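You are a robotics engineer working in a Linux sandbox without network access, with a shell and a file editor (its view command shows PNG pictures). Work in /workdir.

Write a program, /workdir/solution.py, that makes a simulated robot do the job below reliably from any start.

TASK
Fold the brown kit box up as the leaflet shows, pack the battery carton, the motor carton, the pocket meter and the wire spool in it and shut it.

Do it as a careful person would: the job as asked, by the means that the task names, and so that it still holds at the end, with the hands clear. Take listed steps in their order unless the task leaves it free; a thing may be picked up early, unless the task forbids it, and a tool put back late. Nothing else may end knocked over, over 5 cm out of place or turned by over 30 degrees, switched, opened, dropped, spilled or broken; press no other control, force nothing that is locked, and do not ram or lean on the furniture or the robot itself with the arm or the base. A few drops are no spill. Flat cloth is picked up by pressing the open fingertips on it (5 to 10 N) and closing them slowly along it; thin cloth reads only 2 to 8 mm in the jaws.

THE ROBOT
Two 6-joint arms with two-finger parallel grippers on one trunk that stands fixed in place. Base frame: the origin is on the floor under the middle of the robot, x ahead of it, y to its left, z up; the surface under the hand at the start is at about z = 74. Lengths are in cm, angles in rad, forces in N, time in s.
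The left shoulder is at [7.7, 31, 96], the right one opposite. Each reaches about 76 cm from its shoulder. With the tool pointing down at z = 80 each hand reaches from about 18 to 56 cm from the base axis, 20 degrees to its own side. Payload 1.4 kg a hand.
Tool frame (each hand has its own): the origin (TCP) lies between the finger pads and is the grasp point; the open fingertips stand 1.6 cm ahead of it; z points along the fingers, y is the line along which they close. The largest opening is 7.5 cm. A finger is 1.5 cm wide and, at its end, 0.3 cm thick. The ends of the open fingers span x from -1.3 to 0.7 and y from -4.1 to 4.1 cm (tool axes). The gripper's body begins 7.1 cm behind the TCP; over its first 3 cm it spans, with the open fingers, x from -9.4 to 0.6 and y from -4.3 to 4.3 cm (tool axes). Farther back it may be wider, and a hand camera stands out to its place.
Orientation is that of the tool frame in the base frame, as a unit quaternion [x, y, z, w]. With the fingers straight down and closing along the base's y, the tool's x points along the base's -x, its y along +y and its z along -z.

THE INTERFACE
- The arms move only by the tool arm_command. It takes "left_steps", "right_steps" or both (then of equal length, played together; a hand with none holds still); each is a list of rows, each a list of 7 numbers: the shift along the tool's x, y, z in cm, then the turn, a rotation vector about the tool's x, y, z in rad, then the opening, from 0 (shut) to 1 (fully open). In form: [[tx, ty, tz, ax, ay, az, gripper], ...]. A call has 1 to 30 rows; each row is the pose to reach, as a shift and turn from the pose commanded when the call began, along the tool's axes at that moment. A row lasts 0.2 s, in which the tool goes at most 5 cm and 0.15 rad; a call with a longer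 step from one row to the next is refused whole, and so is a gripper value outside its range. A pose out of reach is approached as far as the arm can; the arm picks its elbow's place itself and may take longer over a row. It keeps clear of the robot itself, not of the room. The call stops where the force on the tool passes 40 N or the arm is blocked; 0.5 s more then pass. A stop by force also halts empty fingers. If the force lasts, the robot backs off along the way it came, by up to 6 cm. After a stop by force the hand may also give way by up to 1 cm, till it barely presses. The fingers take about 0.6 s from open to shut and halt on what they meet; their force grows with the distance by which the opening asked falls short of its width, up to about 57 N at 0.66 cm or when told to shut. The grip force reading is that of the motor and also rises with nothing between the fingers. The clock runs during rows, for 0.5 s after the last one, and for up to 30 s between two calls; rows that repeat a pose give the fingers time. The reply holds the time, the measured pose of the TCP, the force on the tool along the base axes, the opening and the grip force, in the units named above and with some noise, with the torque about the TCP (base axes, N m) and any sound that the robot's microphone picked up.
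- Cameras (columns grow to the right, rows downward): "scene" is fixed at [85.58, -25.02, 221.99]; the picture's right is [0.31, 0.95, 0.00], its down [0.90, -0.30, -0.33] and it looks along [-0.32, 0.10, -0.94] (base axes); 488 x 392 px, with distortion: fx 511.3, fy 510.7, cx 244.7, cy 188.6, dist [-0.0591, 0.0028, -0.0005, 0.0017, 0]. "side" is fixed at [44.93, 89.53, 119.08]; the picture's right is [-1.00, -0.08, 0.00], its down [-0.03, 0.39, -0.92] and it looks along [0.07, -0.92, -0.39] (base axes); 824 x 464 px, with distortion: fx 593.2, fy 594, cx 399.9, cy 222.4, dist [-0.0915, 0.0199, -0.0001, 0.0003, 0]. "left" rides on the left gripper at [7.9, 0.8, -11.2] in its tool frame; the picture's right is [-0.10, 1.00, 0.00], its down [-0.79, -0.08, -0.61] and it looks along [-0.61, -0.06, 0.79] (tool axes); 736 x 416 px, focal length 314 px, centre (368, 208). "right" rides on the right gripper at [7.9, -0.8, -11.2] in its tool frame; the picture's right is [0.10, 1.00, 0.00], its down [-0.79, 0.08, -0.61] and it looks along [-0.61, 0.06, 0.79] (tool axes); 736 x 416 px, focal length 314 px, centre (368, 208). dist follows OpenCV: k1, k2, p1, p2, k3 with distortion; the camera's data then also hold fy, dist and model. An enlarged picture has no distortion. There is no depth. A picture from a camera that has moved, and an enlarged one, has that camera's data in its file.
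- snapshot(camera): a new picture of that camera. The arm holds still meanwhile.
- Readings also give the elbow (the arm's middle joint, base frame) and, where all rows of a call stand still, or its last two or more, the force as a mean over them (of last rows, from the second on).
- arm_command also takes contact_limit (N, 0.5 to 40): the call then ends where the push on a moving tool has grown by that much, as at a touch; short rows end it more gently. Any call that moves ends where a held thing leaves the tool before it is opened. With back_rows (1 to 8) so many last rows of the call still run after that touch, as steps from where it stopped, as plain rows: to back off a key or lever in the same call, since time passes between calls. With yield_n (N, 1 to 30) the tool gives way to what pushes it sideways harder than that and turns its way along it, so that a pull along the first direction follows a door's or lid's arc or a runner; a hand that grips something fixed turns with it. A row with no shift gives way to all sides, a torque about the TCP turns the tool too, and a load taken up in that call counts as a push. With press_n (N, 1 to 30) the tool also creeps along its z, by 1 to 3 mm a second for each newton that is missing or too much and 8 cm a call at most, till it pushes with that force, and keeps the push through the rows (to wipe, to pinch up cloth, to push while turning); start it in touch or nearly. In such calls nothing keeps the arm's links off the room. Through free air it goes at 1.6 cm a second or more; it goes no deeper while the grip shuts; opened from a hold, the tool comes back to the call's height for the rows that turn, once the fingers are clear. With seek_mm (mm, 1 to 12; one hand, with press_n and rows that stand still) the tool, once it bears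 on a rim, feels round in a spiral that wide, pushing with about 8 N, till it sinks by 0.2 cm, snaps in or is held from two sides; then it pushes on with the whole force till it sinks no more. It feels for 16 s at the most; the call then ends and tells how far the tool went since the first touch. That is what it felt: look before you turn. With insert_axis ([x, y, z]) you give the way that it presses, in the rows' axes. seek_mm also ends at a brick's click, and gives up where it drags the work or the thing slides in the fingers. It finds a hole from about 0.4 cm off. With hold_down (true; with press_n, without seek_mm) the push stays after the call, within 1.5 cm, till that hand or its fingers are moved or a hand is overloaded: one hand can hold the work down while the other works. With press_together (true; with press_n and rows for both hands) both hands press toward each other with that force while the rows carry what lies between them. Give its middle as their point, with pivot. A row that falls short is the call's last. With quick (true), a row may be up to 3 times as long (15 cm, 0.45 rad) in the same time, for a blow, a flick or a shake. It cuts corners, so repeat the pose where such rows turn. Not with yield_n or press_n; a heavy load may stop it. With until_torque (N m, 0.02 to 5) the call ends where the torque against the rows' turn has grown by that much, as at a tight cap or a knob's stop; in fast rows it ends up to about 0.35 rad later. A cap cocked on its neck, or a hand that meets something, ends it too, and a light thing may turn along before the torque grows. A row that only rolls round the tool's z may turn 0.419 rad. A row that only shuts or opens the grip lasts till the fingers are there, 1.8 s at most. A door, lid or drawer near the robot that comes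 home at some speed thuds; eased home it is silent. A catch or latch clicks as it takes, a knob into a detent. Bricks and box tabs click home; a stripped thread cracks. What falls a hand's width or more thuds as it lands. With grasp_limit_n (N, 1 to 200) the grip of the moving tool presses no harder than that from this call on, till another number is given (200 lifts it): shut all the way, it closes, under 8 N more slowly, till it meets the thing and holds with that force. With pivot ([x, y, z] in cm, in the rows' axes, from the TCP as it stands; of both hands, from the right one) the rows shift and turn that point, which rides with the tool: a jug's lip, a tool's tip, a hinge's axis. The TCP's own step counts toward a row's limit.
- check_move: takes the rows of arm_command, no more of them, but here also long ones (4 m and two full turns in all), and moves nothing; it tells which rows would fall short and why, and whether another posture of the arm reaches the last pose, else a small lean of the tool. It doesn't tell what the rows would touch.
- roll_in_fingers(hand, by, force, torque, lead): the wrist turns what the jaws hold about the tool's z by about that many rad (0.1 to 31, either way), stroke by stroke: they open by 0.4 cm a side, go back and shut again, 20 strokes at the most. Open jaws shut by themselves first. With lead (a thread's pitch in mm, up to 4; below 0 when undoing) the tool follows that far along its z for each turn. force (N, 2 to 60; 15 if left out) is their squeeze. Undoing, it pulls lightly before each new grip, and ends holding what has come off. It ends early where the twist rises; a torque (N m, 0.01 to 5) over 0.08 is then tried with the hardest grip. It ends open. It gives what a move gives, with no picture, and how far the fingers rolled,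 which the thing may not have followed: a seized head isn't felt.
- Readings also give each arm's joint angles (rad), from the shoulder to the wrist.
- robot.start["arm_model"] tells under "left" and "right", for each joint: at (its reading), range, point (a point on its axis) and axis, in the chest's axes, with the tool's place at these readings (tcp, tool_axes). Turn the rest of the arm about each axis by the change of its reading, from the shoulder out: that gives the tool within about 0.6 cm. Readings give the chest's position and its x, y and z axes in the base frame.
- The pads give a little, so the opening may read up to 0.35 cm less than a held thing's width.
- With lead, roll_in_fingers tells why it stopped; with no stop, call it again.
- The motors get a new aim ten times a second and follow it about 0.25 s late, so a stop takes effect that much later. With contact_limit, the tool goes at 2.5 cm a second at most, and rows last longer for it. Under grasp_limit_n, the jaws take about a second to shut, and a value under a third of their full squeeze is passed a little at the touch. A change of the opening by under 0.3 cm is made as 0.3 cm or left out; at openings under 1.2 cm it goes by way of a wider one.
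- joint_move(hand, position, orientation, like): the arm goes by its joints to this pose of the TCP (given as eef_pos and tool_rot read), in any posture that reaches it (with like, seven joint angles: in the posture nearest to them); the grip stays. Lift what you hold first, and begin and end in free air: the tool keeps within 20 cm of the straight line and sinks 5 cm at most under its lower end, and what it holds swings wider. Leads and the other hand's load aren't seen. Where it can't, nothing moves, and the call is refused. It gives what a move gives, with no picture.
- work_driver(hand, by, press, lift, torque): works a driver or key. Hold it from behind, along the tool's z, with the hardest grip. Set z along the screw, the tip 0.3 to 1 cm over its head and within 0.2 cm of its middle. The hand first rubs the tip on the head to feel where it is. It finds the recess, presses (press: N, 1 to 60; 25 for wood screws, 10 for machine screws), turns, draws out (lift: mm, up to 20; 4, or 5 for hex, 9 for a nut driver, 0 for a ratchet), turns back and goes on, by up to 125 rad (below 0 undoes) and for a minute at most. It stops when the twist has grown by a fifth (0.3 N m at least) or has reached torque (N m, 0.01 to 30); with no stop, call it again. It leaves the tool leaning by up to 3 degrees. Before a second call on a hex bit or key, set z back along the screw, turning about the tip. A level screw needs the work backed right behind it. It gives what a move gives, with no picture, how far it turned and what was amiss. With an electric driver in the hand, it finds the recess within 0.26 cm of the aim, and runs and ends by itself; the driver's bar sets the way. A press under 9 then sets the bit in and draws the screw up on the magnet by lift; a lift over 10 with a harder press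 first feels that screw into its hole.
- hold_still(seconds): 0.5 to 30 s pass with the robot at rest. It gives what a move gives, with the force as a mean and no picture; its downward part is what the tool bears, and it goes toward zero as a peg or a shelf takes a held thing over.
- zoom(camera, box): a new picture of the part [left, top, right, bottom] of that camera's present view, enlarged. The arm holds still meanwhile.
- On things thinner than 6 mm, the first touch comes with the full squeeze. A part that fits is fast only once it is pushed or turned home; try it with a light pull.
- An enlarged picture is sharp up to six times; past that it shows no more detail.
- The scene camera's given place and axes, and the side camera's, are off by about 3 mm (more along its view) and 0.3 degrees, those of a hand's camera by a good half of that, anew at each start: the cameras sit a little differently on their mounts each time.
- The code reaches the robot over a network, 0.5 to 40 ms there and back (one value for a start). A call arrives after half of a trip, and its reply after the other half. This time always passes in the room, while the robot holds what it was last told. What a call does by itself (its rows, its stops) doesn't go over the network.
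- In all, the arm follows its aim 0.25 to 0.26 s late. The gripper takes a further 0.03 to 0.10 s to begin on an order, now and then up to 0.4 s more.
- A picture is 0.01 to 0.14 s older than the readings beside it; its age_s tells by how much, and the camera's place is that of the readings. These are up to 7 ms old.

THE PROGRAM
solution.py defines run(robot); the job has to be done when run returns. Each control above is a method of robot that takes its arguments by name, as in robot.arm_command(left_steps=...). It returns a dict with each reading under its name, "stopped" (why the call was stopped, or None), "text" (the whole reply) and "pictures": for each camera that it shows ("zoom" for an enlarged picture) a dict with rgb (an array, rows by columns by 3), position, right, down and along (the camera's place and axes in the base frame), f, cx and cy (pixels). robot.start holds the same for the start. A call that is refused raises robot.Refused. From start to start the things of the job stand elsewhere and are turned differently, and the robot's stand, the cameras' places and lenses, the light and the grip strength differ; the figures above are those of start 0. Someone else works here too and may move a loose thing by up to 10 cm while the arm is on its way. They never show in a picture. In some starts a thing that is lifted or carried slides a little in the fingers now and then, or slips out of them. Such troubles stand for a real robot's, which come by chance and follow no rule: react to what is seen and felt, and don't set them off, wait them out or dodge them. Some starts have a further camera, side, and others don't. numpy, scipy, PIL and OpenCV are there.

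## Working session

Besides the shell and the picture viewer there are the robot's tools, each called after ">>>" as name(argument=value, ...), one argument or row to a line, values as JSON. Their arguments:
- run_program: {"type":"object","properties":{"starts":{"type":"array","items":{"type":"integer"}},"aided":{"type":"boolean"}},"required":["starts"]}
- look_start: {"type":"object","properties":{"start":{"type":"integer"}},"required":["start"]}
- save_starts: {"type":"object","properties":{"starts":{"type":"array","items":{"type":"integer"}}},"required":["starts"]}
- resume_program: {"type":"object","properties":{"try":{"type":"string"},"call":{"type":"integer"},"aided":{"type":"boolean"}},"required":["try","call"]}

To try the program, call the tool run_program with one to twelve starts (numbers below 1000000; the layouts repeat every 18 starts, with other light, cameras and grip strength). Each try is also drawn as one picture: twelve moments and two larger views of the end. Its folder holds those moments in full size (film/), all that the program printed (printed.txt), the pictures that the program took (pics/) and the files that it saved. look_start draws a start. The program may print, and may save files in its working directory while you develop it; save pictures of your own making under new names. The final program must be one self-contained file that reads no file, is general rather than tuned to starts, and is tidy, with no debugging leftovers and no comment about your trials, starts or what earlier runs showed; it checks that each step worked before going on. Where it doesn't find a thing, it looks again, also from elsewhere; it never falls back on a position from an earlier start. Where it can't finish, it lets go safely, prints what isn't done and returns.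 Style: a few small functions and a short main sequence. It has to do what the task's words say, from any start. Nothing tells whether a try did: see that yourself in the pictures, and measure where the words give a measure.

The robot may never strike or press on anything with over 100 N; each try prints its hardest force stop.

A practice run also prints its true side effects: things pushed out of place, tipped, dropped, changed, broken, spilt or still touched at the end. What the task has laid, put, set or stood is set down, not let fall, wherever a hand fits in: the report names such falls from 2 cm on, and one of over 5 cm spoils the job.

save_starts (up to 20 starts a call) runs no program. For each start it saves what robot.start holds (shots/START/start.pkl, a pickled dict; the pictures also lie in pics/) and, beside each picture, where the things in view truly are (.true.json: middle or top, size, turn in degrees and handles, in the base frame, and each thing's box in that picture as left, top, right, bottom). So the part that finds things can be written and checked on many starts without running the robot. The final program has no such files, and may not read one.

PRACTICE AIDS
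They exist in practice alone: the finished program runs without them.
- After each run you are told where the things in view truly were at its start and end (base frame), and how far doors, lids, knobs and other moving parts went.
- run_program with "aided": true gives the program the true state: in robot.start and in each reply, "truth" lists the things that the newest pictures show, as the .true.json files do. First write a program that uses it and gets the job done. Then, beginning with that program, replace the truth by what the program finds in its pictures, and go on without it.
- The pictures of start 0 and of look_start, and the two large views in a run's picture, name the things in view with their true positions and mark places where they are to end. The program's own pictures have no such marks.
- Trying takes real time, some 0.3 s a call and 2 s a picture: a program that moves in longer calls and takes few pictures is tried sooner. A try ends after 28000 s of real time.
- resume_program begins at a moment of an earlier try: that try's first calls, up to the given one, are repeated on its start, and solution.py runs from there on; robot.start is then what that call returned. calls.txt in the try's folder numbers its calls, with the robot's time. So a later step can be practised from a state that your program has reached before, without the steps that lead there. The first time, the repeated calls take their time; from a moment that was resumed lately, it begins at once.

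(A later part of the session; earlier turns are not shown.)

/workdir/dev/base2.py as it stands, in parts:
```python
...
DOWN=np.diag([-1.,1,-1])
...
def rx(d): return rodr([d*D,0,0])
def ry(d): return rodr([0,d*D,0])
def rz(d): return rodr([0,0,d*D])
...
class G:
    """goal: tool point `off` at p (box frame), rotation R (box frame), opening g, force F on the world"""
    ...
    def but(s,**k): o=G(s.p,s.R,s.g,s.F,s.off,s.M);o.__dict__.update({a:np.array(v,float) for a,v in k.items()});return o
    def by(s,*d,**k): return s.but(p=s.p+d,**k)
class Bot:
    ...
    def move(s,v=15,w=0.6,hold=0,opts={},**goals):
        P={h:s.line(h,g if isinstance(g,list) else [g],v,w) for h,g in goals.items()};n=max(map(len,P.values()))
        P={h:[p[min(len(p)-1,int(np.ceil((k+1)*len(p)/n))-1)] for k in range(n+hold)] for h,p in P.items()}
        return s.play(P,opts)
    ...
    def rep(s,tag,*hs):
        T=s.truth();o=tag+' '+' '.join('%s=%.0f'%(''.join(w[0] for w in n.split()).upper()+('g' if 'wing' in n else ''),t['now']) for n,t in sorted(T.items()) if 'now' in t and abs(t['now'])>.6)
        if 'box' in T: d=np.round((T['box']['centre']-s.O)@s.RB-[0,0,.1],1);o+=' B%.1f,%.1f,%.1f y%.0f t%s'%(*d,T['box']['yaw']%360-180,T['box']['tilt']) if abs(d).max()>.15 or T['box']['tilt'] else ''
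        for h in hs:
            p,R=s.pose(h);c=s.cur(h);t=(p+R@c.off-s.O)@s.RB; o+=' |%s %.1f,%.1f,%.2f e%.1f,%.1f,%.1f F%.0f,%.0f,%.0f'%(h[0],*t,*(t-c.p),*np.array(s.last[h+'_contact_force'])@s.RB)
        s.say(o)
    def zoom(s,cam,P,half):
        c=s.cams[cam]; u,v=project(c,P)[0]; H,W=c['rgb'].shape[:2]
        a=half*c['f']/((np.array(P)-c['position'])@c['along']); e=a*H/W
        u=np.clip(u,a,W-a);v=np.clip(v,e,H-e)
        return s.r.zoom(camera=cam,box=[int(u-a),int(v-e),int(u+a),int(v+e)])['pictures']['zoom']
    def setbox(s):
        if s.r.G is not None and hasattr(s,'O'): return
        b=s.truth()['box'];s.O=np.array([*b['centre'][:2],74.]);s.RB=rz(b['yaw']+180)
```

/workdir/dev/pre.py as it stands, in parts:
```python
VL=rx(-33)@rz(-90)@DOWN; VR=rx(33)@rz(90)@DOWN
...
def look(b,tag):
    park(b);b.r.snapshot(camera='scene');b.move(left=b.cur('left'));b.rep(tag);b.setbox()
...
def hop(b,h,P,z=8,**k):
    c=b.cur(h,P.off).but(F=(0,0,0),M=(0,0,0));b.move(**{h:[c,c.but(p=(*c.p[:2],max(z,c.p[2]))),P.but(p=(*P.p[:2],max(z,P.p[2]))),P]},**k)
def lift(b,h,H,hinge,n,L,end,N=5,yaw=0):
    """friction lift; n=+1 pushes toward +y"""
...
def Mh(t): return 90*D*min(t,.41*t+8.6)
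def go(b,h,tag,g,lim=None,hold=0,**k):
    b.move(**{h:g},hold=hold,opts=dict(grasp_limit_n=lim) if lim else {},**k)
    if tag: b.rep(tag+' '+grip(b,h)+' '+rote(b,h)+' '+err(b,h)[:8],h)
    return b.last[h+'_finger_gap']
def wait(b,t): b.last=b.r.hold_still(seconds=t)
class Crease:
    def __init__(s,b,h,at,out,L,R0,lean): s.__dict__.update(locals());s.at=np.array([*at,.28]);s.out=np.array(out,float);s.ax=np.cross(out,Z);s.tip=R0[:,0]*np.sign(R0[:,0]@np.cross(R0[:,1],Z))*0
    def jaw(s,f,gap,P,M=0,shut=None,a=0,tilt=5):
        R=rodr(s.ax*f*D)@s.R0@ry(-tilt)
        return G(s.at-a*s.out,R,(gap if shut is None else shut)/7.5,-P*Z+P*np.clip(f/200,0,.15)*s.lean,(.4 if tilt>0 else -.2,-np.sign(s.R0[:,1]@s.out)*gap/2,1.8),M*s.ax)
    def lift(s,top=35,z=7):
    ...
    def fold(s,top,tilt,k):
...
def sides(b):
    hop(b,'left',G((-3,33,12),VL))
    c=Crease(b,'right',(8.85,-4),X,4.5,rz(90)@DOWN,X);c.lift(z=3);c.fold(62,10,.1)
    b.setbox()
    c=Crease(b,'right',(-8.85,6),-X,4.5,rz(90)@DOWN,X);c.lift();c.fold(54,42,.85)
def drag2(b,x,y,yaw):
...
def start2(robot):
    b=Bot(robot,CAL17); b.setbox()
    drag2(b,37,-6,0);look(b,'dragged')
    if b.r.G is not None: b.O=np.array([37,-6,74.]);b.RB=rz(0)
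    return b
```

View /workdir/start0/pics/000_scene.png

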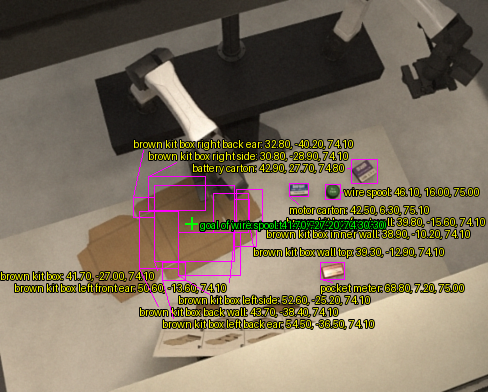

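View /workdir/start0/pics/000_side.png

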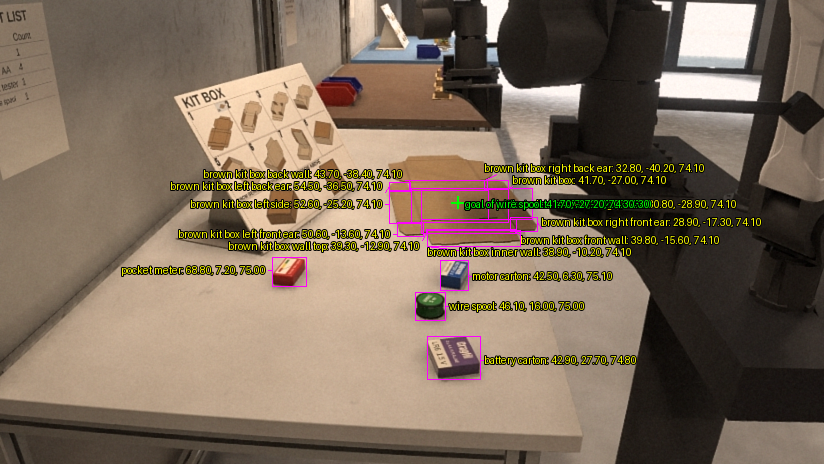

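```bash
cd /workdir; python3 - <<'E'
s=open('dev/pre.py').read()
s=s.replace("def __init__(s,b,h,at,out,L,R0,lean):","def __init__(s,b,h,at,out,L,R0,lean,k=0):")
s=s.replace("def jaw(s,f,gap,P,M=0,shut=None,a=0,tilt=5):\n","def jaw(s,f,gap,P,M=0,shut=None,a=0,tilt=None):\n        if tilt is None: tilt=5+s.k*max(0,f-10)\n")
s=s.replace("rz(90)@DOWN,X);c.lift();c.fold(54,42,.85)","rz(90)@DOWN,X,.85);c.lift();c.fold(54,42,.85)")
open('dev/pre.py','w').write(s)
E
./mk h4 17 040 30; cat runs/040*/calls.txt | sed -n 28,36p | cut -c1-150
```

```text
L finger [34. 24. 97.  1.] R wrist [34.  9. 97.  3.]
arm-arm min 10.8 at call 27; calls under: []
plateL min 11.4 at call 45; calls under: []
plateR min 2.2 at call 29; calls under: []
tableL min 14.4 at call 8; calls under: []
tableR min -5.9 at call 13; calls under: [ 2  3 11 12 13 14 15 17 18 19 20 21]
28 67.6 s hold_still
29 70.7 s arm_command
30 71.7 s arm_command
31 74.6 s arm_command
32 75.6 s arm_command
33 77.2 s arm_command
34 79.1 s arm_command
35 81.1 s arm_command
36 83.5 s arm_command
```

>>> resume_program(
  try="040_start17",
  call=30,
  aided=true,
)

```text
start 17: the program ran to its end; ended at 130 s after 25 calls; force stops 1, the hardest at 40 N; side effects: none; picture: runs/041_start17/film.png
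truly, at the start (base frame, cm): brown kit box middle [40.8, 5.0, 74.1], turned -178.0 degrees; battery carton middle [63.6, 24.4, 74.8], turned -121.0 degrees; brown kit box inside top [40.9, 4.9, 74.3], turned -178.0 degrees; motor carton middle [29.4, 28.1, 75.1], turned -89.0 degrees; pocket meter middle [60.7, 7.6, 75.0], turned 176.0 degrees; wire spool middle [37.8, 31.6, 75.0], turned 59.0 degrees; brown kit box right back ear middle [30.1, -6.8, 74.1], turned to 0.0 degrees (shut 90.0, open 0.0); brown kit box right side middle [29.8, 4.7, 74.1], turned to 0.0 degrees (shut 90.0, open 0.0); brown kit box right front ear middle [29.5, 16.5, 74.1], turned to -0.0 degrees (shut 90.0, open 0.0); brown kit box inner wall middle [40.4, 22.0, 74.1], turned to 0.0 degrees (shut 90.0, open 0.0); brown kit box wall top middle [40.5, 19.3, 74.1], turned to -0.0 degrees (shut 90.0, open 0.0); brown kit box front wall middle [40.5, 16.6, 74.1], turned to -0.0 degrees (shut 90.0, open 0.0); brown kit box back wall middle [41.2, -6.5, 74.1], turned to -0.0 degrees (shut 90.0, open 0.0); brown kit box right lid wing middle [31.4, -18.2, 74.1], turned to 0.0 degrees (shut 90.0, open 0.0); brown kit box lid middle [41.5, -17.6, 74.1], turned to 0.0 degrees (shut 90.0, open 0.0); brown kit box left front ear middle [51.6, 17.1, 74.1], turned to -0.0 degrees (shut 90.0, open 0.0)
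truly, at the end (base frame, cm): brown kit box middle [38.2, -2.2, 74.2], turned 178.0 degrees; battery carton middle [63.6, 24.4, 74.8], turned -121.0 degrees; brown kit box inside top [38.2, -2.4, 74.3], turned 178.0 degrees; motor carton middle [29.4, 28.1, 75.1], turned -89.0 degrees; pocket meter middle [60.7, 7.6, 75.0], turned 176.0 degrees; wire spool middle [37.8, 31.6, 75.0], turned 59.0 degrees; brown kit box lid flap middle [37.2, -35.4, 74.2], turned to 0.0 degrees (shut 90.0, open 0.0); brown kit box inner wall middle [38.8, 14.8, 74.2], turned to -0.4 degrees (shut 90.0, open 0.0); brown kit box right front ear middle [29.3, 9.8, 76.4], turned to -1.2 degrees (shut 90.0, open 0.0); brown kit box wall top middle [38.7, 12.1, 74.2], turned to -0.1 degrees (shut 90.0, open 0.0); brown kit box front wall middle [38.6, 9.3, 74.2], turned to 0.6 degrees (shut 90.0, open 0.0); brown kit box right lid wing middle [27.4, -24.8, 74.2], turned to 0.3 degrees (shut 90.0, open 0.0); brown kit box left front ear middle [48.0, 9.2, 76.5], turned to -7.1 degrees (shut 90.0, open 0.0); brown kit box lid middle [37.5, -24.9, 74.1], turned to 0.0 degrees (shut 90.0, open 0.0); brown kit box left lid wing middle [47.6, -25.5, 74.2], turned to 1.2 degrees (shut 90.0, open 0.0); brown kit box right side middle [28.9, -1.9, 76.5], turned to 74.2 degrees (shut 90.0, open 0.0)
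truly, parts that move: brown kit box right back ear turns from 90 (shut) to 0 (open) degrees: 0 at the start, -2.3 to 1.1 on the way, -1.2 at the end; brown kit box right side turns from 90 (shut) to 0 (open) degrees: 0 at the start, 0 to 135.5 on the way, 74.2 at the end; brown kit box right front ear turns from 90 (shut) to 0 (open) degrees: -0 at the start, -2.3 to 0.4 on the way, -1.2 at the end; brown kit box inner wall turns from 90 (shut) to 0 (open) degrees: 0 at the start, -0.4 to 0 on the way, -0.4 at the end; brown kit box wall top turns from 90 (shut) to 0 (open) degrees: -0 at the start, -0.2 to -0 on the way, -0.1 at the end; brown kit box front wall turns from 90 (shut) to 0 (open) degrees: -0 at the start, -0 to 1 on the way, 0.6 at the end; brown kit box back wall turns from 90 (shut) to 0 (open) degrees: -0 at the start, -0 to 1 on the way, -0 at the end; brown kit box right lid wing turns from 90 (shut) to 0 (open) degrees: 0 at the start, 0 to 0.3 on the way, 0.3 at the end
```

```bash
cd /workdir; ./L
```

```text
/workdir/runs/041_start17
#30 up gap3.00 f0.0 r-0.1,0.0,-0.0 err 0.2  LBE=-7 LFE=-7 LS=83 B-0.1,0.3,-0.0 y0 t0 |r 9.1,-4.1,5.77 e0.2,-0.1,-0.0 F5,4,0
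#34 !! ['stopped in row 4 (right hand): the force on the tool passed its limit at 40 N (the readings are from after the stop); the commanded pose is now the measured one'] stopped in row 4 (right hand): the force on the tool passed its limit at 40 N (the readings are from after the stop); the commanded pose is now the measured one
#34 close gap5.74 f0.8 r0.0,0.0,0.0 err 0.0  LBE=-7 LFE=-7 LS=83 RBE=1 RS=1 B-0.7,0.1,-0.0 y1 t0 |r -9.1,5.5,0.26 e0.0,0.0,0.0 F3,5,0
#36 f20 gap4.62 f8.6 r-1.7,0.6,0.7 err 6.6  LBE=-7 LFE=-7 LS=83 RBE=1 RS=24 B-0.8,0.2,-0.0 y1 t0 |r -9.3,5.5,0.13 e-0.5,-0.5,-0.1 F-4,-1,25
#37 top gap4.36 f16.3 r-1.5,1.2,-0.0 err 7.2  LBE=-7 LFE=-7 LS=83 RBE=1 RS=39 B-0.8,0.2,-0.0 y1 t0 |r -9.2,5.6,0.20 e-0.4,-0.4,-0.1 F-4,0,21
#39 open gap5.41 f0.1 r-0.5,1.7,-0.3 err 2.0  LBE=-7 LFE=-7 LS=83 RBE=1 RS=18 B-0.7,0.2,0.1 y1 t0 |r -9.5,5.7,0.17 e-0.7,-0.3,-0.1 F-4,-6,9
#40 shut gap4.52 f16.9 r-1.5,1.3,-0.1 err 5.6  LBE=-7 LFE=-7 LS=83 RBE=1 RS=18 B-0.8,0.2,0.1 y1 t0 |r -9.7,5.6,0.01 e-0.9,-0.4,-0.3 F-2,1,21
#41 f47 gap3.23 f10.0 r1.3,0.2,-0.1 err 6.3  LBE=-7 LFE=-7 LS=83 RBE=1 RS=83 B-0.8,0.2,-0.0 y1 t0 |r -8.7,6.6,0.45 e0.1,0.6,0.2 F2,1,14
#43 open gap5.45 f0.3 r0.9,-0.1,-0.4 err 2.6  LBE=-7 LFE=-7 LS=83 RS=68 B-0.3,-0.1,-0.0 y0 t0 |r -8.5,6.3,0.23 e0.3,0.3,-0.0 F1,-2,6
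#44 shut gap1.65 f0.7 r0.0,-2.4,0.5 err 6.7  LBE=-7 LFE=-7 LS=83 RS=73 B-0.3,-0.0,-0.0 y0 t0 |r -7.5,6.1,0.08 e1.4,0.1,-0.2 F-1,-4,20
#45 tilt gap2.64 f0.0 r-0.2,-0.7,-0.3 err 6.1  LBE=-7 LFE=-7 LS=83 RS=68 B-0.3,-0.0,-0.0 y0 t0 |r -8.4,6.0,0.28 e0.4,0.0,0.0 F-1,-1,14
#46 grip gap0.23 f54.2 r-0.9,0.7,-1.0 err 10.7 LBE=-7 LFE=-7 LS=83 RS=90 B-0.7,-0.4,0.1 y-3 t0 |r -9.0,5.7,0.01 e-0.1,-0.3,-0.3 F-1,-1,20
#47 F25 gap0.23 f53.9 r0.1,0.6,-0.8 err 5.6  LBE=-7 LFE=-7 LS=82 RS=114 B-0.6,-0.3,-0.0 y-2 t0 |r -8.7,5.9,0.13 e0.2,-0.1,-0.1 F-5,-2,15
#48 F45 gap0.26 f54.2 r0.3,-4.0,1.0 err 5.5  FW=1 LBE=-7 LFE=-7 LS=82 RBE=-1 RFE=-1 RS=128 B0.3,0.1,-0.0 y-1 t0 |r -7.9,6.2,0.16 e1.0,0.2,-0.1 F-8,-3,18
#49 F54 gap0.33 f54.2 r0.5,-5.0,1.4 err 5.7  FW=1 LBE=-7 LFE=-7 LS=81 RBE=-2 RFE=-2 RS=135 B0.6,0.1,-0.0 y0 t0 |r -7.6,6.3,0.12 e1.3,0.3,-0.2 F-3,-2,16
#50 held FW=1 LBE=-7 LFE=-7 LS=81 RBE=-2 RFE=-2 RS=136 B0.6,0.2,-0.0 y0 t0 |r -7.6,6.2,0.09 e1.3,0.2,-0.2 F-4,-1,18
#52 up gap2.97 f0.1 r0.2,-0.3,0.1 err 0.6  LBE=-7 LFE=-7 LS=81 RBE=-1 RFE=-1 RS=74 B-0.2,-0.2,0.1 y-2 t0 |r -8.7,6.3,5.33 e0.2,0.3,-0.4 F-2,-2,-2
#55 sides LFE=-7 LLWg=1 RFE=-1 RS=74 B-0.2,-0.2,0.1 y-2 t0
```

```bash
cd /workdir; cat >> dev/pre.py <<'E'
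def other(h): return 'left' if h=='right' else 'right'
def hold(b,h,y,N=14,x=0):
    P=G((x,y,.3),VR if h=='right' else VL,1,off=(.4,0,1.8));hop(b,h,P.by(0,0,1),z=8)
    P=P.but(F=(0,0,-N));b.move(**{h:[P.but(F=(0,0,-2)),P]},v=4);return P
def ear(b,h,H,sx,sy,top=140,r=3.8):
    R=rx(-15*sy)@ry(-20)@DOWN;c=np.array([sx*9.4,sy*8.8,3.])
    def at(t,gap=.7,k=1):
        d=np.array([-sx*np.sin(t*D),sy*np.cos(t*D),0]);n=np.array([sx*np.cos(t*D),sy*np.sin(t*D),0])
        return G(c+r*d+gap*n,R,0,-n*k*Mh(max(t,0))/6/r)
    hop(b,h,at(0,2.2),z=7.5)
    b.move(**{h:[at(t) for t in range(0,top+1,10)]},v=6,hold=2);b.rep('ear',h);wait(b,3)
    b.move(**{h:[at(t,1,0) for t in (top-20,top-40,top-60)]+[at(top-65,1.2,0).by(0,0,4.5)]},v=8);b.rep('rel')
def ears(b):
    for h,sy in(('right',-1),('left',1)):
        b.setbox();hop(b,h,G((0,sy*22,10),rx(-15*sy)@ry(-20)@DOWN));H=hold(b,other(h),-3*sy)
        for sx in(1,-1): ear(b,h,H,sx,sy)
E
cat > dev/i1.py <<'E'
def main(robot):
    b=start2(robot);sides(b)
    look(b,'sides');ears(b);look(b,'ears');b.zoom('scene',b.O,22);b.zoom('side',b.O,18)
E
./mk i1 17 041 55; grep -c . runs/041*/calls.txt
```

```text
L finger [28. -2. 82.  1.] R finger [30. -8. 83.  1.]
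arm-arm min 3.7 at call 67; calls under: []
plateL min -1.9 at call 66; calls under: [66 67 69 70]
plateR min -1.9 at call 55; calls under: [55 56 58 59 60]
tableL min -1.2 at call 50; calls under: [50 51 52 54 55 56 58 59]
tableR min -5.9 at call 13; calls under: [ 2  3 11 12 13 14 15 17 18 19 20 21]
55
```

```bash
cd /workdir; sed -i 's/R=rx(-15\*sy)@ry(-20)@DOWN;c=/R=VL if sy>0 else VR;c=/; s/G((0,sy\*22,10),rx(-15\*sy)@ry(-20)@DOWN));H=hold(b,other(h),-3\*sy)/G((0,sy*22,10),VL if sy>0 else VR));H=hold(b,other(h),-5*sy)/' dev/pre.py; ./mk i1 17 041 55
```

```text
L finger [30. -2. 82.  1.] R finger [ 30. -10.  83.   1.]
arm-arm min 5.7 at call 67; calls under: []
plateL min 2.5 at call 66; calls under: []
plateR min 2.2 at call 29; calls under: []
tableL min -0.9 at call 50; calls under: [50 51 52 54 55 56 58 59]
tableR min -5.9 at call 13; calls under: [ 2  3 11 12 13 14 15 17 18 19 20 21]
```

>>> resume_program(
  try="041_start17",
  call=55,
  aided=true,
)

```text
start 17: the program ran to its end; ended at 202 s after 27 calls; force stops 1, the hardest at 40 N; side effects: none; picture: runs/042_start17/film.png
truly, at the start (base frame, cm): brown kit box middle [40.8, 5.0, 74.1], turned -178.0 degrees; battery carton middle [63.6, 24.4, 74.8], turned -121.0 degrees; brown kit box inside top [40.9, 4.9, 74.3], turned -178.0 degrees; motor carton middle [29.4, 28.1, 75.1], turned -89.0 degrees; pocket meter middle [60.7, 7.6, 75.0], turned 176.0 degrees; wire spool middle [37.8, 31.6, 75.0], turned 59.0 degrees; brown kit box right back ear middle [30.1, -6.8, 74.1], turned to 0.0 degrees (shut 90.0, open 0.0); brown kit box right side middle [29.8, 4.7, 74.1], turned to 0.0 degrees (shut 90.0, open 0.0); brown kit box right front ear middle [29.5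, 16.5, 74.1], turned to -0.0 degrees (shut 90.0, open 0.0); brown kit box inner wall middle [40.4, 22.0, 74.1], turned to 0.0 degrees (shut 90.0, open 0.0); brown kit box wall top middle [40.5, 19.3, 74.1], turned to -0.0 degrees (shut 90.0, open 0.0); brown kit box front wall middle [40.5, 16.6, 74.1], turned to -0.0 degrees (shut 90.0, open 0.0); brown kit box back wall middle [41.2, -6.5, 74.1], turned to -0.0 degrees (shut 90.0, open 0.0); brown kit box right lid wing middle [31.4, -18.2, 74.1], turned to 0.0 degrees (shut 90.0, open 0.0); brown kit box lid middle [41.5, -17.6, 74.1], turned to 0.0 degrees (shut 90.0, open 0.0); brown kit box left front ear middle [51.6, 17.1, 74.1], turned to -0.0 degrees (shut 90.0, open 0.0)
truly, at the end (base frame, cm): brown kit box middle [38.8, -2.4, 74.1], turned -180.0 degrees; battery carton middle [63.6, 24.4, 74.8], turned -121.0 degrees; brown kit box inside top [38.8, -2.5, 74.3], turned -180.0 degrees; motor carton middle [29.4, 28.1, 75.1], turned -89.0 degrees; pocket meter middle [60.7, 7.6, 75.0], turned 176.0 degrees; wire spool middle [37.8, 31.6, 75.0], turned 59.0 degrees; brown kit box lid flap middle [39.0, -35.6, 74.2], turned to 0.0 degrees (shut 90.0, open 0.0); brown kit box inner wall middle [38.7, 14.6, 74.2], turned to -0.4 degrees (shut 90.0, open 0.0); brown kit box wall top middle [38.7, 11.9, 74.2], turned to -0.1 degrees (shut 90.0, open 0.0); brown kit box right front ear middle [31.9, 6.4, 77.5], turned to 89.8 degrees (shut 90.0, open 0.0); brown kit box front wall middle [38.7, 9.2, 74.2], turned to 0.4 degrees (shut 90.0, open 0.0); brown kit box right lid wing middle [28.8, -25.4, 74.2], turned to 0.3 degrees (shut 90.0, open 0.0); brown kit box lid middle [38.9, -25.0, 74.2], turned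 to -0.0 degrees (shut 90.0, open 0.0); brown kit box left front ear middle [45.6, 6.2, 77.5], turned to 96.1 degrees (shut 90.0, open 0.0); brown kit box left lid wing middle [49.0, -25.3, 74.2], turned to 1.1 degrees (shut 90.0, open 0.0); brown kit box right side middle [29.2, -2.4, 76.4], turned to 68.1 degrees (shut 90.0, open 0.0)
truly, parts that move: brown kit box right back ear turns from 90 (shut) to 0 (open) degrees: 0 at the start, -2.3 to 6.2 on the way, 6.2 at the end; brown kit box right side turns from 90 (shut) to 0 (open) degrees: 0 at the start, 0 to 135.5 on the way, 68.1 at the end; brown kit box right front ear turns from 90 (shut) to 0 (open) degrees: -0 at the start, -2.3 to 156.7 on the way, 89.8 at the end; brown kit box inner wall turns from 90 (shut) to 0 (open) degrees: 0 at the start, -0.4 to 0 on the way, -0.4 at the end; brown kit box wall top turns from 90 (shut) to 0 (open) degrees: -0 at the start, -0.2 to -0 on the way, -0.1 at the end; brown kit box front wall turns from 90 (shut) to 0 (open) degrees: -0 at the start, -0 to 1 on the way, 0.4 at the end; brown kit box back wall turns from 90 (shut) to 0 (open) degrees: -0 at the start, -0 to 0.3 on the way, 0.1 at the end; brown kit box right lid wing turns from 90 (shut) to 0 (open) degrees: 0 at the start, 0 to 0.3 on the way, 0.3 at the end
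```

```bash
cd /workdir; ./L
```

```text
/workdir/runs/042_start17
#55 sides LFE=-7 LLWg=1 RFE=-1 RS=74 B-0.2,-0.2,0.1 y-2 t0
#60 ear LBE=166 LFE=-7 LLWg=1 LS=69 RFE=-1 RS=74 |r 9.1,-4.5,4.31 e2.6,1.8,1.3 F-1,-2,0
#62 rel LBE=95 LFE=-7 LLWg=1 LS=69 RFE=-1 RS=74
#64 ear FW=1 LBE=95 LFE=-7 LS=69 RBE=4 RFE=-1 RS=95 |r -9.4,-5.7,2.55 e-2.9,0.6,-0.4 F0,-0,1
#66 rel FW=1 LFE=-7 LS=69 RBE=6 RFE=-1 RS=79 B0.5,-0.2,-0.0 y0 t0
#71 ear LBE=87 LFE=167 LS=67 RBE=6 RS=79 |l 9.2,4.6,4.81 e2.8,-1.7,1.8 F-2,2,0
#73 rel LBE=87 LFE=96 LS=68 RBE=6 RFE=-1 RS=79
#75 ear LBE=87 LFE=96 LS=68 RBE=6 RFE=156 RS=68 |l -8.1,5.4,3.17 e-1.7,-1.0,0.2 F2,0,1
#77 rel LBE=87 LFE=96 LS=68 RBE=6 RFE=90 RS=68
#80 ears LFE=96 LLWg=1 RFE=90 RS=68
```

```bash
cd /workdir; cat > dev/i2.py <<'E'
def ear2(b,h,H,sx,sy,top=140,r=3.8):
    R=VL if sy>0 else VR;c=np.array([sx*9.4,sy*8.8,3.])
    def at(t,gap=.7,k=1):
        d=np.array([-sx*np.sin(t*D),sy*np.cos(t*D),0]);n=np.array([sx*np.cos(t*D),sy*np.sin(t*D),0])
        return G(c+r*d+gap*n,R,0,-n*k*1.3)
    hop(b,h,at(0,2.2,0),z=7.5);b.rep('at',h)
    for t in range(0,top+1,20):
        b.move(**{h:[at(max(0,t-10)),at(t)]},v=6);b.rep('ear%d'%t,h)
        if t in(20,40): b.zoom('right',b.O+b.RB@c,9)
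    wait(b,3)
    b.move(**{h:[at(t,1,0) for t in (top-20,top-40,top-60)]+[at(top-65,1.2,0).by(0,0,4.5)]},v=8);b.rep('rel')
def main(robot):
    b=start2(robot);sides(b)
    look(b,'sides');h,sy='right',-1
    b.setbox();hop(b,h,G((0,sy*22,10),VR));H=hold(b,other(h),-5*sy)
    for sx in(-1,1): ear2(b,h,H,sx,sy)
E
sed -i "s/b.zoom('right',b.O+b.RB@c,9)/b.r.snapshot(camera='right')/" dev/i2.py; ./mk i2 17 041 55
```

```text
L body [31. -2. 83.  2.] R finger [ 31. -10.  88.   1.]
arm-arm min 6.5 at call 61; calls under: []
plateL min 10.1 at call 50; calls under: []
plateR min 2.2 at call 29; calls under: []
tableL min -0.9 at call 50; calls under: [50 51 52 53 55 57 58 59 60 61 63 64]
tableR min -5.9 at call 13; calls under: [ 2  3 11 12 13 14 15 17 18 19 20 21]
```

>>> resume_program(
  try="041_start17",
  call=55,
  aided=true,
)

```text
start 17: the program ran to its end; ended at 173 s after 29 calls; force stops 0; side effects: kit box is still touched; picture: runs/043_start17/film.png
truly, at the start (base frame, cm): brown kit box middle [40.8, 5.0, 74.1], turned -178.0 degrees; battery carton middle [63.6, 24.4, 74.8], turned -121.0 degrees; brown kit box inside top [40.9, 4.9, 74.3], turned -178.0 degrees; motor carton middle [29.4, 28.1, 75.1], turned -89.0 degrees; pocket meter middle [60.7, 7.6, 75.0], turned 176.0 degrees; wire spool middle [37.8, 31.6, 75.0], turned 59.0 degrees; brown kit box right back ear middle [30.1, -6.8, 74.1], turned to 0.0 degrees (shut 90.0, open 0.0); brown kit box right side middle [29.8, 4.7, 74.1], turned to 0.0 degrees (shut 90.0, open 0.0); brown kit box right front ear middle [29.5, 16.5, 74.1], turned to -0.0 degrees (shut 90.0, open 0.0); brown kit box inner wall middle [40.4, 22.0, 74.1], turned to 0.0 degrees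 (shut 90.0, open 0.0); brown kit box wall top middle [40.5, 19.3, 74.1], turned to -0.0 degrees (shut 90.0, open 0.0); brown kit box front wall middle [40.5, 16.6, 74.1], turned to -0.0 degrees (shut 90.0, open 0.0); brown kit box back wall middle [41.2, -6.5, 74.1], turned to -0.0 degrees (shut 90.0, open 0.0); brown kit box right lid wing middle [31.4, -18.2, 74.1], turned to 0.0 degrees (shut 90.0, open 0.0); brown kit box lid middle [41.5, -17.6, 74.1], turned to 0.0 degrees (shut 90.0, open 0.0); brown kit box left front ear middle [51.6, 17.1, 74.1], turned to -0.0 degrees (shut 90.0, open 0.0)
truly, at the end (base frame, cm): brown kit box middle [38.6, -2.4, 74.1], turned -180.0 degrees; battery carton middle [63.6, 24.4, 74.8], turned -121.0 degrees; brown kit box inside top [38.6, -2.5, 74.3], turned -180.0 degrees; motor carton middle [29.4, 28.1, 75.1], turned -89.0 degrees; pocket meter middle [60.7, 7.6, 75.0], turned 176.0 degrees; wire spool middle [37.8, 31.6, 75.0], turned 59.0 degrees; brown kit box front wall middle [38.6, 9.2, 74.2], turned to 1.1 degrees (shut 90.0, open 0.0); brown kit box left back ear middle [47.2, -13.9, 76.6], turned to 7.0 degrees (shut 90.0, open 0.0); brown kit box wall top middle [38.6, 11.9, 74.2], turned to -0.1 degrees (shut 90.0, open 0.0); brown kit box back wall middle [38.6, -13.9, 74.2], turned to 0.1 degrees (shut 90.0, open 0.0); brown kit box right front ear middle [29.4, 9.4, 76.5], turned to -1.2 degrees (shut 90.0, open 0.0); brown kit box left side middle [47.5, -2.4, 76.5], turned to 83.1 degrees (shut 90.0, open 0.0); brown kit box right side middle [29.5, -2.4, 76.5], turned to 78.7 degrees (shut 90.0, open 0.0); brown kit box left front ear middle [47.9, 9.4, 76.5], turned to -7.1 degrees (shut 90.0,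 open 0.0); brown kit box inner wall middle [38.6, 14.6, 74.3], turned to -0.4 degrees (shut 90.0, open 0.0); brown kit box lid middle [38.6, -25.0, 74.2], turned to -0.2 degrees (shut 90.0, open 0.0)
truly, parts that move: brown kit box right back ear turns from 90 (shut) to 0 (open) degrees: 0 at the start, -1.2 to 15.3 on the way, 3 at the end; brown kit box right side turns from 90 (shut) to 0 (open) degrees: 0 at the start, 0 to 104.4 on the way, 78.7 at the end; brown kit box right front ear turns from 90 (shut) to 0 (open) degrees: -0 at the start, -1.2 to -0 on the way, -1.2 at the end; brown kit box inner wall turns from 90 (shut) to 0 (open) degrees: 0 at the start, -0.4 to 0 on the way, -0.4 at the end; brown kit box wall top turns from 90 (shut) to 0 (open) degrees: -0 at the start, -0.1 to -0 on the way, -0.1 at the end; brown kit box front wall turns from 90 (shut) to 0 (open) degrees: -0 at the start, -0 to 1.1 on the way, 1.1 at the end; brown kit box back wall turns from 90 (shut) to 0 (open) degrees: -0 at the start, -3.8 to 0.2 on the way, 0.1 at the end; brown kit box right lid wing turns from 90 (shut) to 0 (open) degrees: 0 at the start, 0 to 0.3 on the way, 0.3 at the end
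```

```bash
cd /workdir; ./L
```

```text
/workdir/runs/043_start17
#55 sides LFE=-7 LLWg=1 RFE=-1 RS=74 B-0.2,-0.2,0.1 y-2 t0
#59 at LFE=-7 LS=81 RBE=-1 RFE=-1 RS=74 |r -11.6,-12.4,2.94 e0.0,0.2,-0.1 F2,-0,4
#60 ear0 LFE=-7 LS=81 RBE=6 RFE=-1 RS=78 |r -9.4,-12.2,2.97 e0.7,0.4,-0.0 F-4,-0,1
#61 ear20 LFE=-7 LS=81 RBE=10 RFE=-1 RS=91 |r -8.2,-12.1,3.03 e0.5,0.5,0.0 F-3,0,2
#63 ear40 LFE=-7 LS=81 RBE=15 RFE=-1 RS=97 |r -7.5,-11.9,2.90 e0.0,0.2,-0.1 F-4,-1,2
#65 ear60 BW=-1 LFE=-7 LS=81 RBE=15 RFE=-1 RS=100 |r -7.5,-11.6,2.62 e-1.1,-0.3,-0.4 F-8,-4,2
#66 ear80 BW=-2 FW=1 LFE=-7 LS=81 RBE=15 RFE=-1 RS=103 |r -7.7,-11.0,2.26 e-1.9,-0.9,-0.7 F-7,-5,5
#67 ear100 BW=-2 FW=1 LFE=-7 LS=81 RBE=14 RFE=-1 RS=104 |r -7.9,-10.1,2.00 e-2.4,-1.3,-1.0 F-3,-6,3
#68 ear120 BW=-2 FW=1 LFE=-7 LS=81 RBE=13 RFE=-1 RS=104 |r -8.3,-9.2,1.91 e-2.5,-1.7,-1.1 F-4,-5,1
#69 ear140 BW=-1 FW=1 LFE=-7 LS=81 RBE=12 RFE=-1 RS=103 |r -8.5,-7.0,2.15 e-2.1,-0.7,-0.9 F-6,-5,3
#71 rel FW=1 LFE=-7 LS=81 RBE=3 RFE=-1 RS=79 B0.6,-0.3,-0.0 y1 t0
#72 at FW=1 LBE=-5 LFE=-7 LLWg=1 LS=81 RFE=-1 RS=79 B0.6,-0.3,-0.0 y1 t0 |r 11.8,-12.5,2.89 e0.2,0.1,-0.1 F-0,0,1
#73 ear0 FW=1 LBE=11 LFE=-7 LLWg=1 LS=90 RFE=-1 RS=79 B0.6,-0.3,-0.0 y1 t0 |r 9.9,-12.6,2.52 e-0.2,0.0,-0.5 F5,1,-1
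#74 ear20 FW=1 LBE=18 LFE=-7 LLWg=1 LS=96 RFE=-1 RS=79 B0.6,-0.3,0.1 y1 t0 |r 9.0,-12.4,2.38 e0.2,0.2,-0.6 F10,1,-2
#76 ear40 BW=-2 FW=1 LBE=19 LFE=-7 LLWg=1 LS=100 RFE=-1 RS=79 B0.6,-0.3,0.1 y1 t0 |r 8.6,-12.5,2.40 e1.1,-0.3,-0.6 F5,-2,-2
#78 ear60 BW=-2 FW=1 LBE=19 LFE=-7 LLWg=1 LS=102 RFE=-1 RS=79 B0.6,-0.3,0.1 y1 t1 |r 8.5,-12.4,2.56 e2.1,-1.1,-0.4 F9,-3,-2
#79 ear80 BW=-3 FW=1 LBE=21 LFE=-7 LLWg=1 LS=102 RFE=-1 RS=79 B0.5,-0.3,0.2 y1 t1 |r 8.4,-12.2,2.64 e2.6,-2.0,-0.4 F5,-7,0
#80 ear100 BW=-4 FW=1 LBE=21 LFE=-7 LLWg=1 LS=104 RFE=-1 RS=79 B0.5,-0.3,0.2 y0 t1 |r 8.4,-11.4,2.75 e2.9,-2.5,-0.3 F1,-8,2
#81 ear120 BW=-2 FW=1 LBE=21 LFE=-7 LLWg=1 LS=101 RFE=-1 RS=79 B0.5,-0.2,0.1 y0 t1 |r 9.0,-9.7,3.32 e3.3,-2.2,0.3 F-0,-6,1
#82 ear140 BW=-1 FW=1 LBE=18 LFE=-7 LLWg=1 LS=98 RFE=-1 RS=79 B0.5,-0.2,0.1 y1 t0 |r 9.5,-8.8,3.44 e3.1,-2.5,0.4 F-2,-9,2
#84 rel FW=1 LBE=7 LFE=-7 LS=83 RFE=-1 RS=79 B0.4,-0.2,-0.0 y0 t0
```

```bash
cd /workdir; python3 - <<'E'
s=open('dev/pre.py').read()
s=s[:s.index('def ear(')]+'''def ear(b,h,sx,sy,top=135,r=4.2):
    o=other(h);H=G((sx*8.7,-sy*4.5,.3),ry(sx*3)@(VR if sy>0 else VL),.6,off=(.4,0,1.8))
    R=VL if sy>0 else VR;c=np.array([sx*8.9,sy*8.8,2.4])
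    def at(t,gap=.7,k=1):
        d=np.array([-sx*np.sin(t*D),sy*np.cos(t*D),0]);n=np.array([sx*np.cos(t*D),sy*np.sin(t*D),0])
        return G(c+r*d+gap*n,R,0,-n*k*2)
    hop(b,o,H.by(sx*.6,0,.6),z=6.5);go(b,o,'hold',[H.but(g=0),H.but(g=0,F=(0,0,-10))],200,2,v=3)
    hop(b,h,at(0,2.2,0),z=6.5)
    for t in range(45,top+1,45): b.move(**{h:[at(u) for u in range(t-45,t+1,9)]},v=6);b.rep('ear%d'%t,h)
    wait(b,3);b.rep('w',h)
    b.move(**{h:[at(t,1,0) for t in (top-20,top-40,top-60)]+[at(top-65,1.2,0).by(0,0,4.5)]},v=8)
    b.move(**{o:[H,H.by(sx*.5,0,6)]});b.rep('rel')
def ears(b):
    for h,sy in(('right',-1),('left',1)):
        b.setbox();hop(b,h,G((0,sy*18,10),VL if sy>0 else VR))
        for sx in(1,-1): b.setbox();ear(b,h,sx,sy)
'''
open('dev/pre.py','w').write(s)
E
./mk i1 17 041 55
```

```text
L finger [29. -4. 89.  1.] R body [ 29. -10.  85.   2.]
arm-arm min 4.3 at call 82; calls under: []
plateL min 3.0 at call 79; calls under: []
plateR min 2.2 at call 29; calls under: []
tableL min -0.5 at call 50; calls under: [50 51 52 53 54 56]
tableR min -5.9 at call 13; calls under: [ 2  3 11 12 13 14 15 17 18 19 20 21]
```

>>> resume_program(
  try="041_start17",
  call=55,
  aided=true,
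)

```text
start 17: the program ran to its end; ended at 222 s after 43 calls; force stops 0; side effects: none; picture: runs/044_start17/film.png
truly, at the start (base frame, cm): brown kit box middle [40.8, 5.0, 74.1], turned -178.0 degrees; battery carton middle [63.6, 24.4, 74.8], turned -121.0 degrees; brown kit box inside top [40.9, 4.9, 74.3], turned -178.0 degrees; motor carton middle [29.4, 28.1, 75.1], turned -89.0 degrees; pocket meter middle [60.7, 7.6, 75.0], turned 176.0 degrees; wire spool middle [37.8, 31.6, 75.0], turned 59.0 degrees; brown kit box right back ear middle [30.1, -6.8, 74.1], turned to 0.0 degrees (shut 90.0, open 0.0); brown kit box right side middle [29.8, 4.7, 74.1], turned to 0.0 degrees (shut 90.0, open 0.0); brown kit box right front ear middle [29.5, 16.5, 74.1], turned to -0.0 degrees (shut 90.0, open 0.0); brown kit box inner wall middle [40.4, 22.0, 74.1], turned to 0.0 degrees (shut 90.0, open 0.0); brown kit box wall top middle [40.5, 19.3, 74.1], turned to -0.0 degrees (shut 90.0, open 0.0); brown kit box front wall middle [40.5, 16.6, 74.1], turned to -0.0 degrees (shut 90.0, open 0.0); brown kit box back wall middle [41.2, -6.5, 74.1], turned to -0.0 degrees (shut 90.0, open 0.0); brown kit box right lid wing middle [31.4, -18.2, 74.1], turned to 0.0 degrees (shut 90.0, open 0.0); brown kit box lid middle [41.5, -17.6, 74.1], turned to 0.0 degrees (shut 90.0, open 0.0); brown kit box left front ear middle [51.6, 17.1, 74.1], turned to -0.0 degrees (shut 90.0, open 0.0)
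truly, at the end (base frame, cm): brown kit box middle [39.2, -2.4, 74.1], turned 176.0 degrees; battery carton middle [63.6, 24.4, 74.8], turned -121.0 degrees; brown kit box inside top [39.2, -2.6, 74.3], turned 176.0 degrees; motor carton middle [29.4, 28.1, 75.1], turned -89.0 degrees; pocket meter middle [60.7, 7.6, 75.0], turned 176.0 degrees; wire spool middle [37.8, 31.6, 75.0], turned 59.0 degrees; brown kit box lid flap middle [37.0, -35.6, 74.2], turned to 0.0 degrees (shut 90.0, open 0.0); brown kit box inner wall middle [40.3, 14.5, 74.2], turned to -0.3 degrees (shut 90.0, open 0.0); brown kit box wall top middle [40.2, 11.8, 74.2], turned to -0.1 degrees (shut 90.0, open 0.0); brown kit box right front ear middle [33.6, 7.2, 77.1], turned to 82.6 degrees (shut 90.0, open 0.0); brown kit box front wall middle [40.0, 9.1, 74.2], turned to 0.3 degrees (shut 90.0, open 0.0); brown kit box right lid wing middle [27.6, -24.7, 74.2], turned to 0.3 degrees (shut 90.0, open 0.0); brown kit box lid middle [37.7, -25.0, 74.2], turned to -0.0 degrees (shut 90.0, open 0.0); brown kit box left front ear middle [45.9, 6.4, 76.9], turned to 80.8 degrees (shut 90.0, open 0.0); brown kit box left lid wing middle [47.7, -26.0, 74.2], turned to 1.1 degrees (shut 90.0, open 0.0); brown kit box right side middle [30.1, -1.8, 76.5], turned to 79.1 degrees (shut 90.0, open 0.0)
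truly, parts that move: brown kit box right back ear turns from 90 (shut) to 0 (open) degrees: 0 at the start, -1.2 to 151.2 on the way, 85.9 at the end; brown kit box right side turns from 90 (shut) to 0 (open) degrees: 0 at the start, 0 to 87.4 on the way, 79.1 at the end; brown kit box right front ear turns from 90 (shut) to 0 (open) degrees: -0 at the start, -1.2 to 145.4 on the way, 82.6 at the end; brown kit box inner wall turns from 90 (shut) to 0 (open) degrees: 0 at the start, -0.4 to 0 on the way, -0.3 at the end; brown kit box wall top turns from 90 (shut) to 0 (open) degrees: -0 at the start, -0.1 to -0 on the way, -0.1 at the end; brown kit box front wall turns from 90 (shut) to 0 (open) degrees: -0 at the start, -0 to 0.6 on the way, 0.3 at the end; brown kit box back wall turns from 90 (shut) to 0 (open) degrees: -0 at the start, -0 to 0.2 on the way, 0 at the end; brown kit box right lid wing turns from 90 (shut) to 0 (open) degrees: 0 at the start, 0 to 0.3 on the way, 0.3 at the end
```

```bash
cd /workdir; ./L
```

```text
/workdir/runs/044_start17
#55 sides LFE=-7 LLWg=1 RFE=-1 RS=74 B-0.2,-0.2,0.1 y-2 t0
#58 hold gap0.20 f54.0 r0.1,0.1,0.1 err 5.6  LBE=-7 LFE=-7 LS=87 RBE=-1 B0.4,0.0,0.1 y-2 t0 |l 8.9,4.4,0.48 e0.2,-0.1,0.2 F2,-0,11
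#60 ear45 LBE=61 LFE=-7 LLWg=1 LS=87 RBE=-1 B0.4,0.0,-0.0 y-2 t0 |r 6.2,-11.6,2.00 e-0.2,0.7,-0.4 F4,0,-0
#61 ear90 LBE=101 LFE=-7 LLWg=1 LS=87 RBE=-1 B0.4,0.0,0.1 y-2 t0 |r 5.1,-8.7,2.25 e0.4,0.8,-0.2 F0,-1,0
#62 ear135 LBE=146 LFE=-7 LLWg=1 LS=87 RBE=-1 RS=74 B0.4,0.0,0.1 y-2 t0 |r 6.5,-5.6,2.64 e1.1,0.7,0.2 F1,-3,-1
#63 w LBE=146 LFE=-7 LLWg=1 LS=87 RBE=-1 RS=74 B0.4,0.0,0.1 y-2 t0 |r 6.5,-5.6,2.64 e1.1,0.7,0.2 F-2,-2,1
#65 rel LBE=83 LFE=-7 LLWg=1 LS=83 RBE=-1 B-0.1,-0.2,0.1 y-2 t0
#67 hold gap0.20 f54.3 r0.0,0.7,0.3 err 5.0  LBE=83 LLWg=1 LS=83 RFE=-1 RS=87 B-0.1,-0.3,0.1 y-2 t0 |l -9.0,4.4,0.58 e-0.3,-0.1,0.3 F-2,1,13
#69 ear45 LBE=83 RBE=62 RFE=-1 RS=87 B0.0,-0.3,0.1 y-2 t0 |r -6.3,-11.4,2.41 e0.2,0.8,0.0 F-3,-0,1
#70 ear90 LBE=83 RBE=109 RFE=-1 RS=87 B0.0,-0.3,0.1 y-2 t0 |r -4.8,-8.6,2.38 e-0.1,0.9,-0.0 F2,-2,0
#71 ear135 LBE=83 LS=83 RBE=151 RFE=-1 RS=87 B0.0,-0.3,0.1 y-2 t0 |r -6.1,-5.8,2.17 e-0.7,0.5,-0.2 F-2,-1,1
#72 w LBE=83 LS=83 RBE=151 RFE=-1 RS=87 B0.0,-0.3,0.1 y-2 t0 |r -6.1,-5.8,2.17 e-0.7,0.5,-0.2 F-0,-2,1
#74 rel LBE=83 RBE=86 RFE=-1 RS=79 B0.3,-0.4,0.1 y-2 t0
#77 hold gap0.20 f54.2 r0.2,-0.5,-0.3 err 5.1  LBE=83 LFE=-7 LLWg=1 LS=87 RBE=86 RFE=-1 B0.5,0.0,-0.0 y-3 t0 |r 9.3,-4.3,0.69 e0.6,0.2,0.4 F-1,-0,11
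#79 ear45 LBE=83 LFE=60 LLWg=1 LS=87 RBE=86 RFE=-1 B0.5,0.0,-0.0 y-3 t0 |l 6.1,11.7,2.25 e-0.3,-0.6,-0.1 F3,0,-1
#80 ear90 LBE=83 LFE=99 LS=87 RBE=86 RFE=-1 RS=79 B0.5,0.0,-0.0 y-3 t0 |l 5.1,8.8,2.52 e0.4,-0.7,0.1 F4,-0,-3
#81 ear135 LBE=83 LFE=143 LS=87 RBE=86 RFE=-1 RS=79 B0.5,0.0,-0.0 y-3 t0 |l 6.5,5.9,2.83 e1.0,-0.4,0.4 F-4,3,1
#82 w LBE=83 LFE=143 LS=87 RBE=86 RFE=-1 RS=79 B0.5,0.0,-0.0 y-3 t0 |l 6.5,5.9,2.83 e1.0,-0.4,0.4 F-1,1,0
#84 rel LBE=83 LFE=81 LLWg=1 LS=83 RBE=86 RFE=-1 B0.1,0.2,-0.0 y-3 t0
#86 hold gap0.20 f54.4 r0.1,-0.3,0.1 err 4.4  LBE=83 LFE=81 LS=83 RBE=86 RFE=-1 RS=87 |r -8.6,-4.4,0.33 e0.1,0.1,0.0 F-1,-1,14
#88 ear45 LBE=83 LFE=81 RBE=86 RFE=59 RS=87 |l -6.1,11.6,2.75 e0.4,-0.7,0.3 F-2,1,-0
#89 ear90 LBE=83 LFE=81 LS=83 RBE=86 RFE=101 RS=87 |l -4.7,8.8,2.66 e0.0,-0.7,0.3 F-2,3,1
#90 ear135 LBE=83 LFE=81 LS=83 RBE=86 RFE=145 RS=87 |l -6.0,6.0,2.43 e-0.6,-0.4,0.0 F-0,1,2
#91 w LBE=83 LFE=81 LS=83 RBE=86 RFE=145 RS=87 |l -6.0,6.0,2.43 e-0.6,-0.4,0.0 F0,1,1
#93 rel LBE=83 LFE=81 RBE=86 RFE=83 RS=79 B0.7,0.2,-0.0 y-4 t0
#96 ears LFE=81 LLWg=1 RFE=83 RS=79 B0.7,0.2,-0.0 y-4 t0
```

```bash
cd /workdir; cat >> dev/pre.py <<'E'
def dyz(t): return np.array([0,np.cos(t*D),np.sin(t*D)])
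def chain(t,f,a): return np.array([0,9.15,.14])+4.82*dyz(t)+.69*dyz(t+f)+a*dyz(t+2*f)
def upto96(robot):
    b=start2(robot);sides(b);look(b,'sides');ears(b);look(b,'ears');return b
E
cat > dev/i3.py <<'E'
def main(robot):
    b=upto96(robot);h='left'
    H=hold(b,'right',-1,16);P=G(chain(0,0,4.61)+.06*Z,rx(-58)@DOWN);N=8
    hop(b,h,P.by(0,1,1),z=6);b.move(left=[P.by(0,.7,0,F=-Z),P.but(F=-2*Y-Z)],v=3,hold=1)
    b.move(left=P.but(F=-N*Y-Z),right=H.but(F=H.F+.6*N*Y),hold=1);b.rep('push',h)
    for ts in((3,6,9,12),(15,18,21,24),(28,32,36)):
        b.move(left=[P.but(p=chain(t,.3*t,4.61),F=-N*dyz(1.3*t)+min(t,21)*.13*dyz(1.3*t+90)) for t in ts],v=4);b.rep('lift',h)
    wait(b,3);b.rep('w',h)
    b.move(left=P.but(p=chain(36,11,6.5)),right=H);b.rep('rel');b.zoom('side',b.O+b.RB@[0,10,3],14)
E
./mk i3 17 044 96
```

```text
L finger [29. -4. 89.  1.] R body [ 29. -10.  85.   2.]
arm-arm min 4.3 at call 82; calls under: []
plateL min 3.0 at call 79; calls under: []
plateR min 2.2 at call 29; calls under: []
tableL min -0.6 at call 92; calls under: [50 51 52 53 54 56 92 93]
tableR min -5.9 at call 13; calls under: [ 2  3 11 12 13 14 15 17 18 19 20 21]
```

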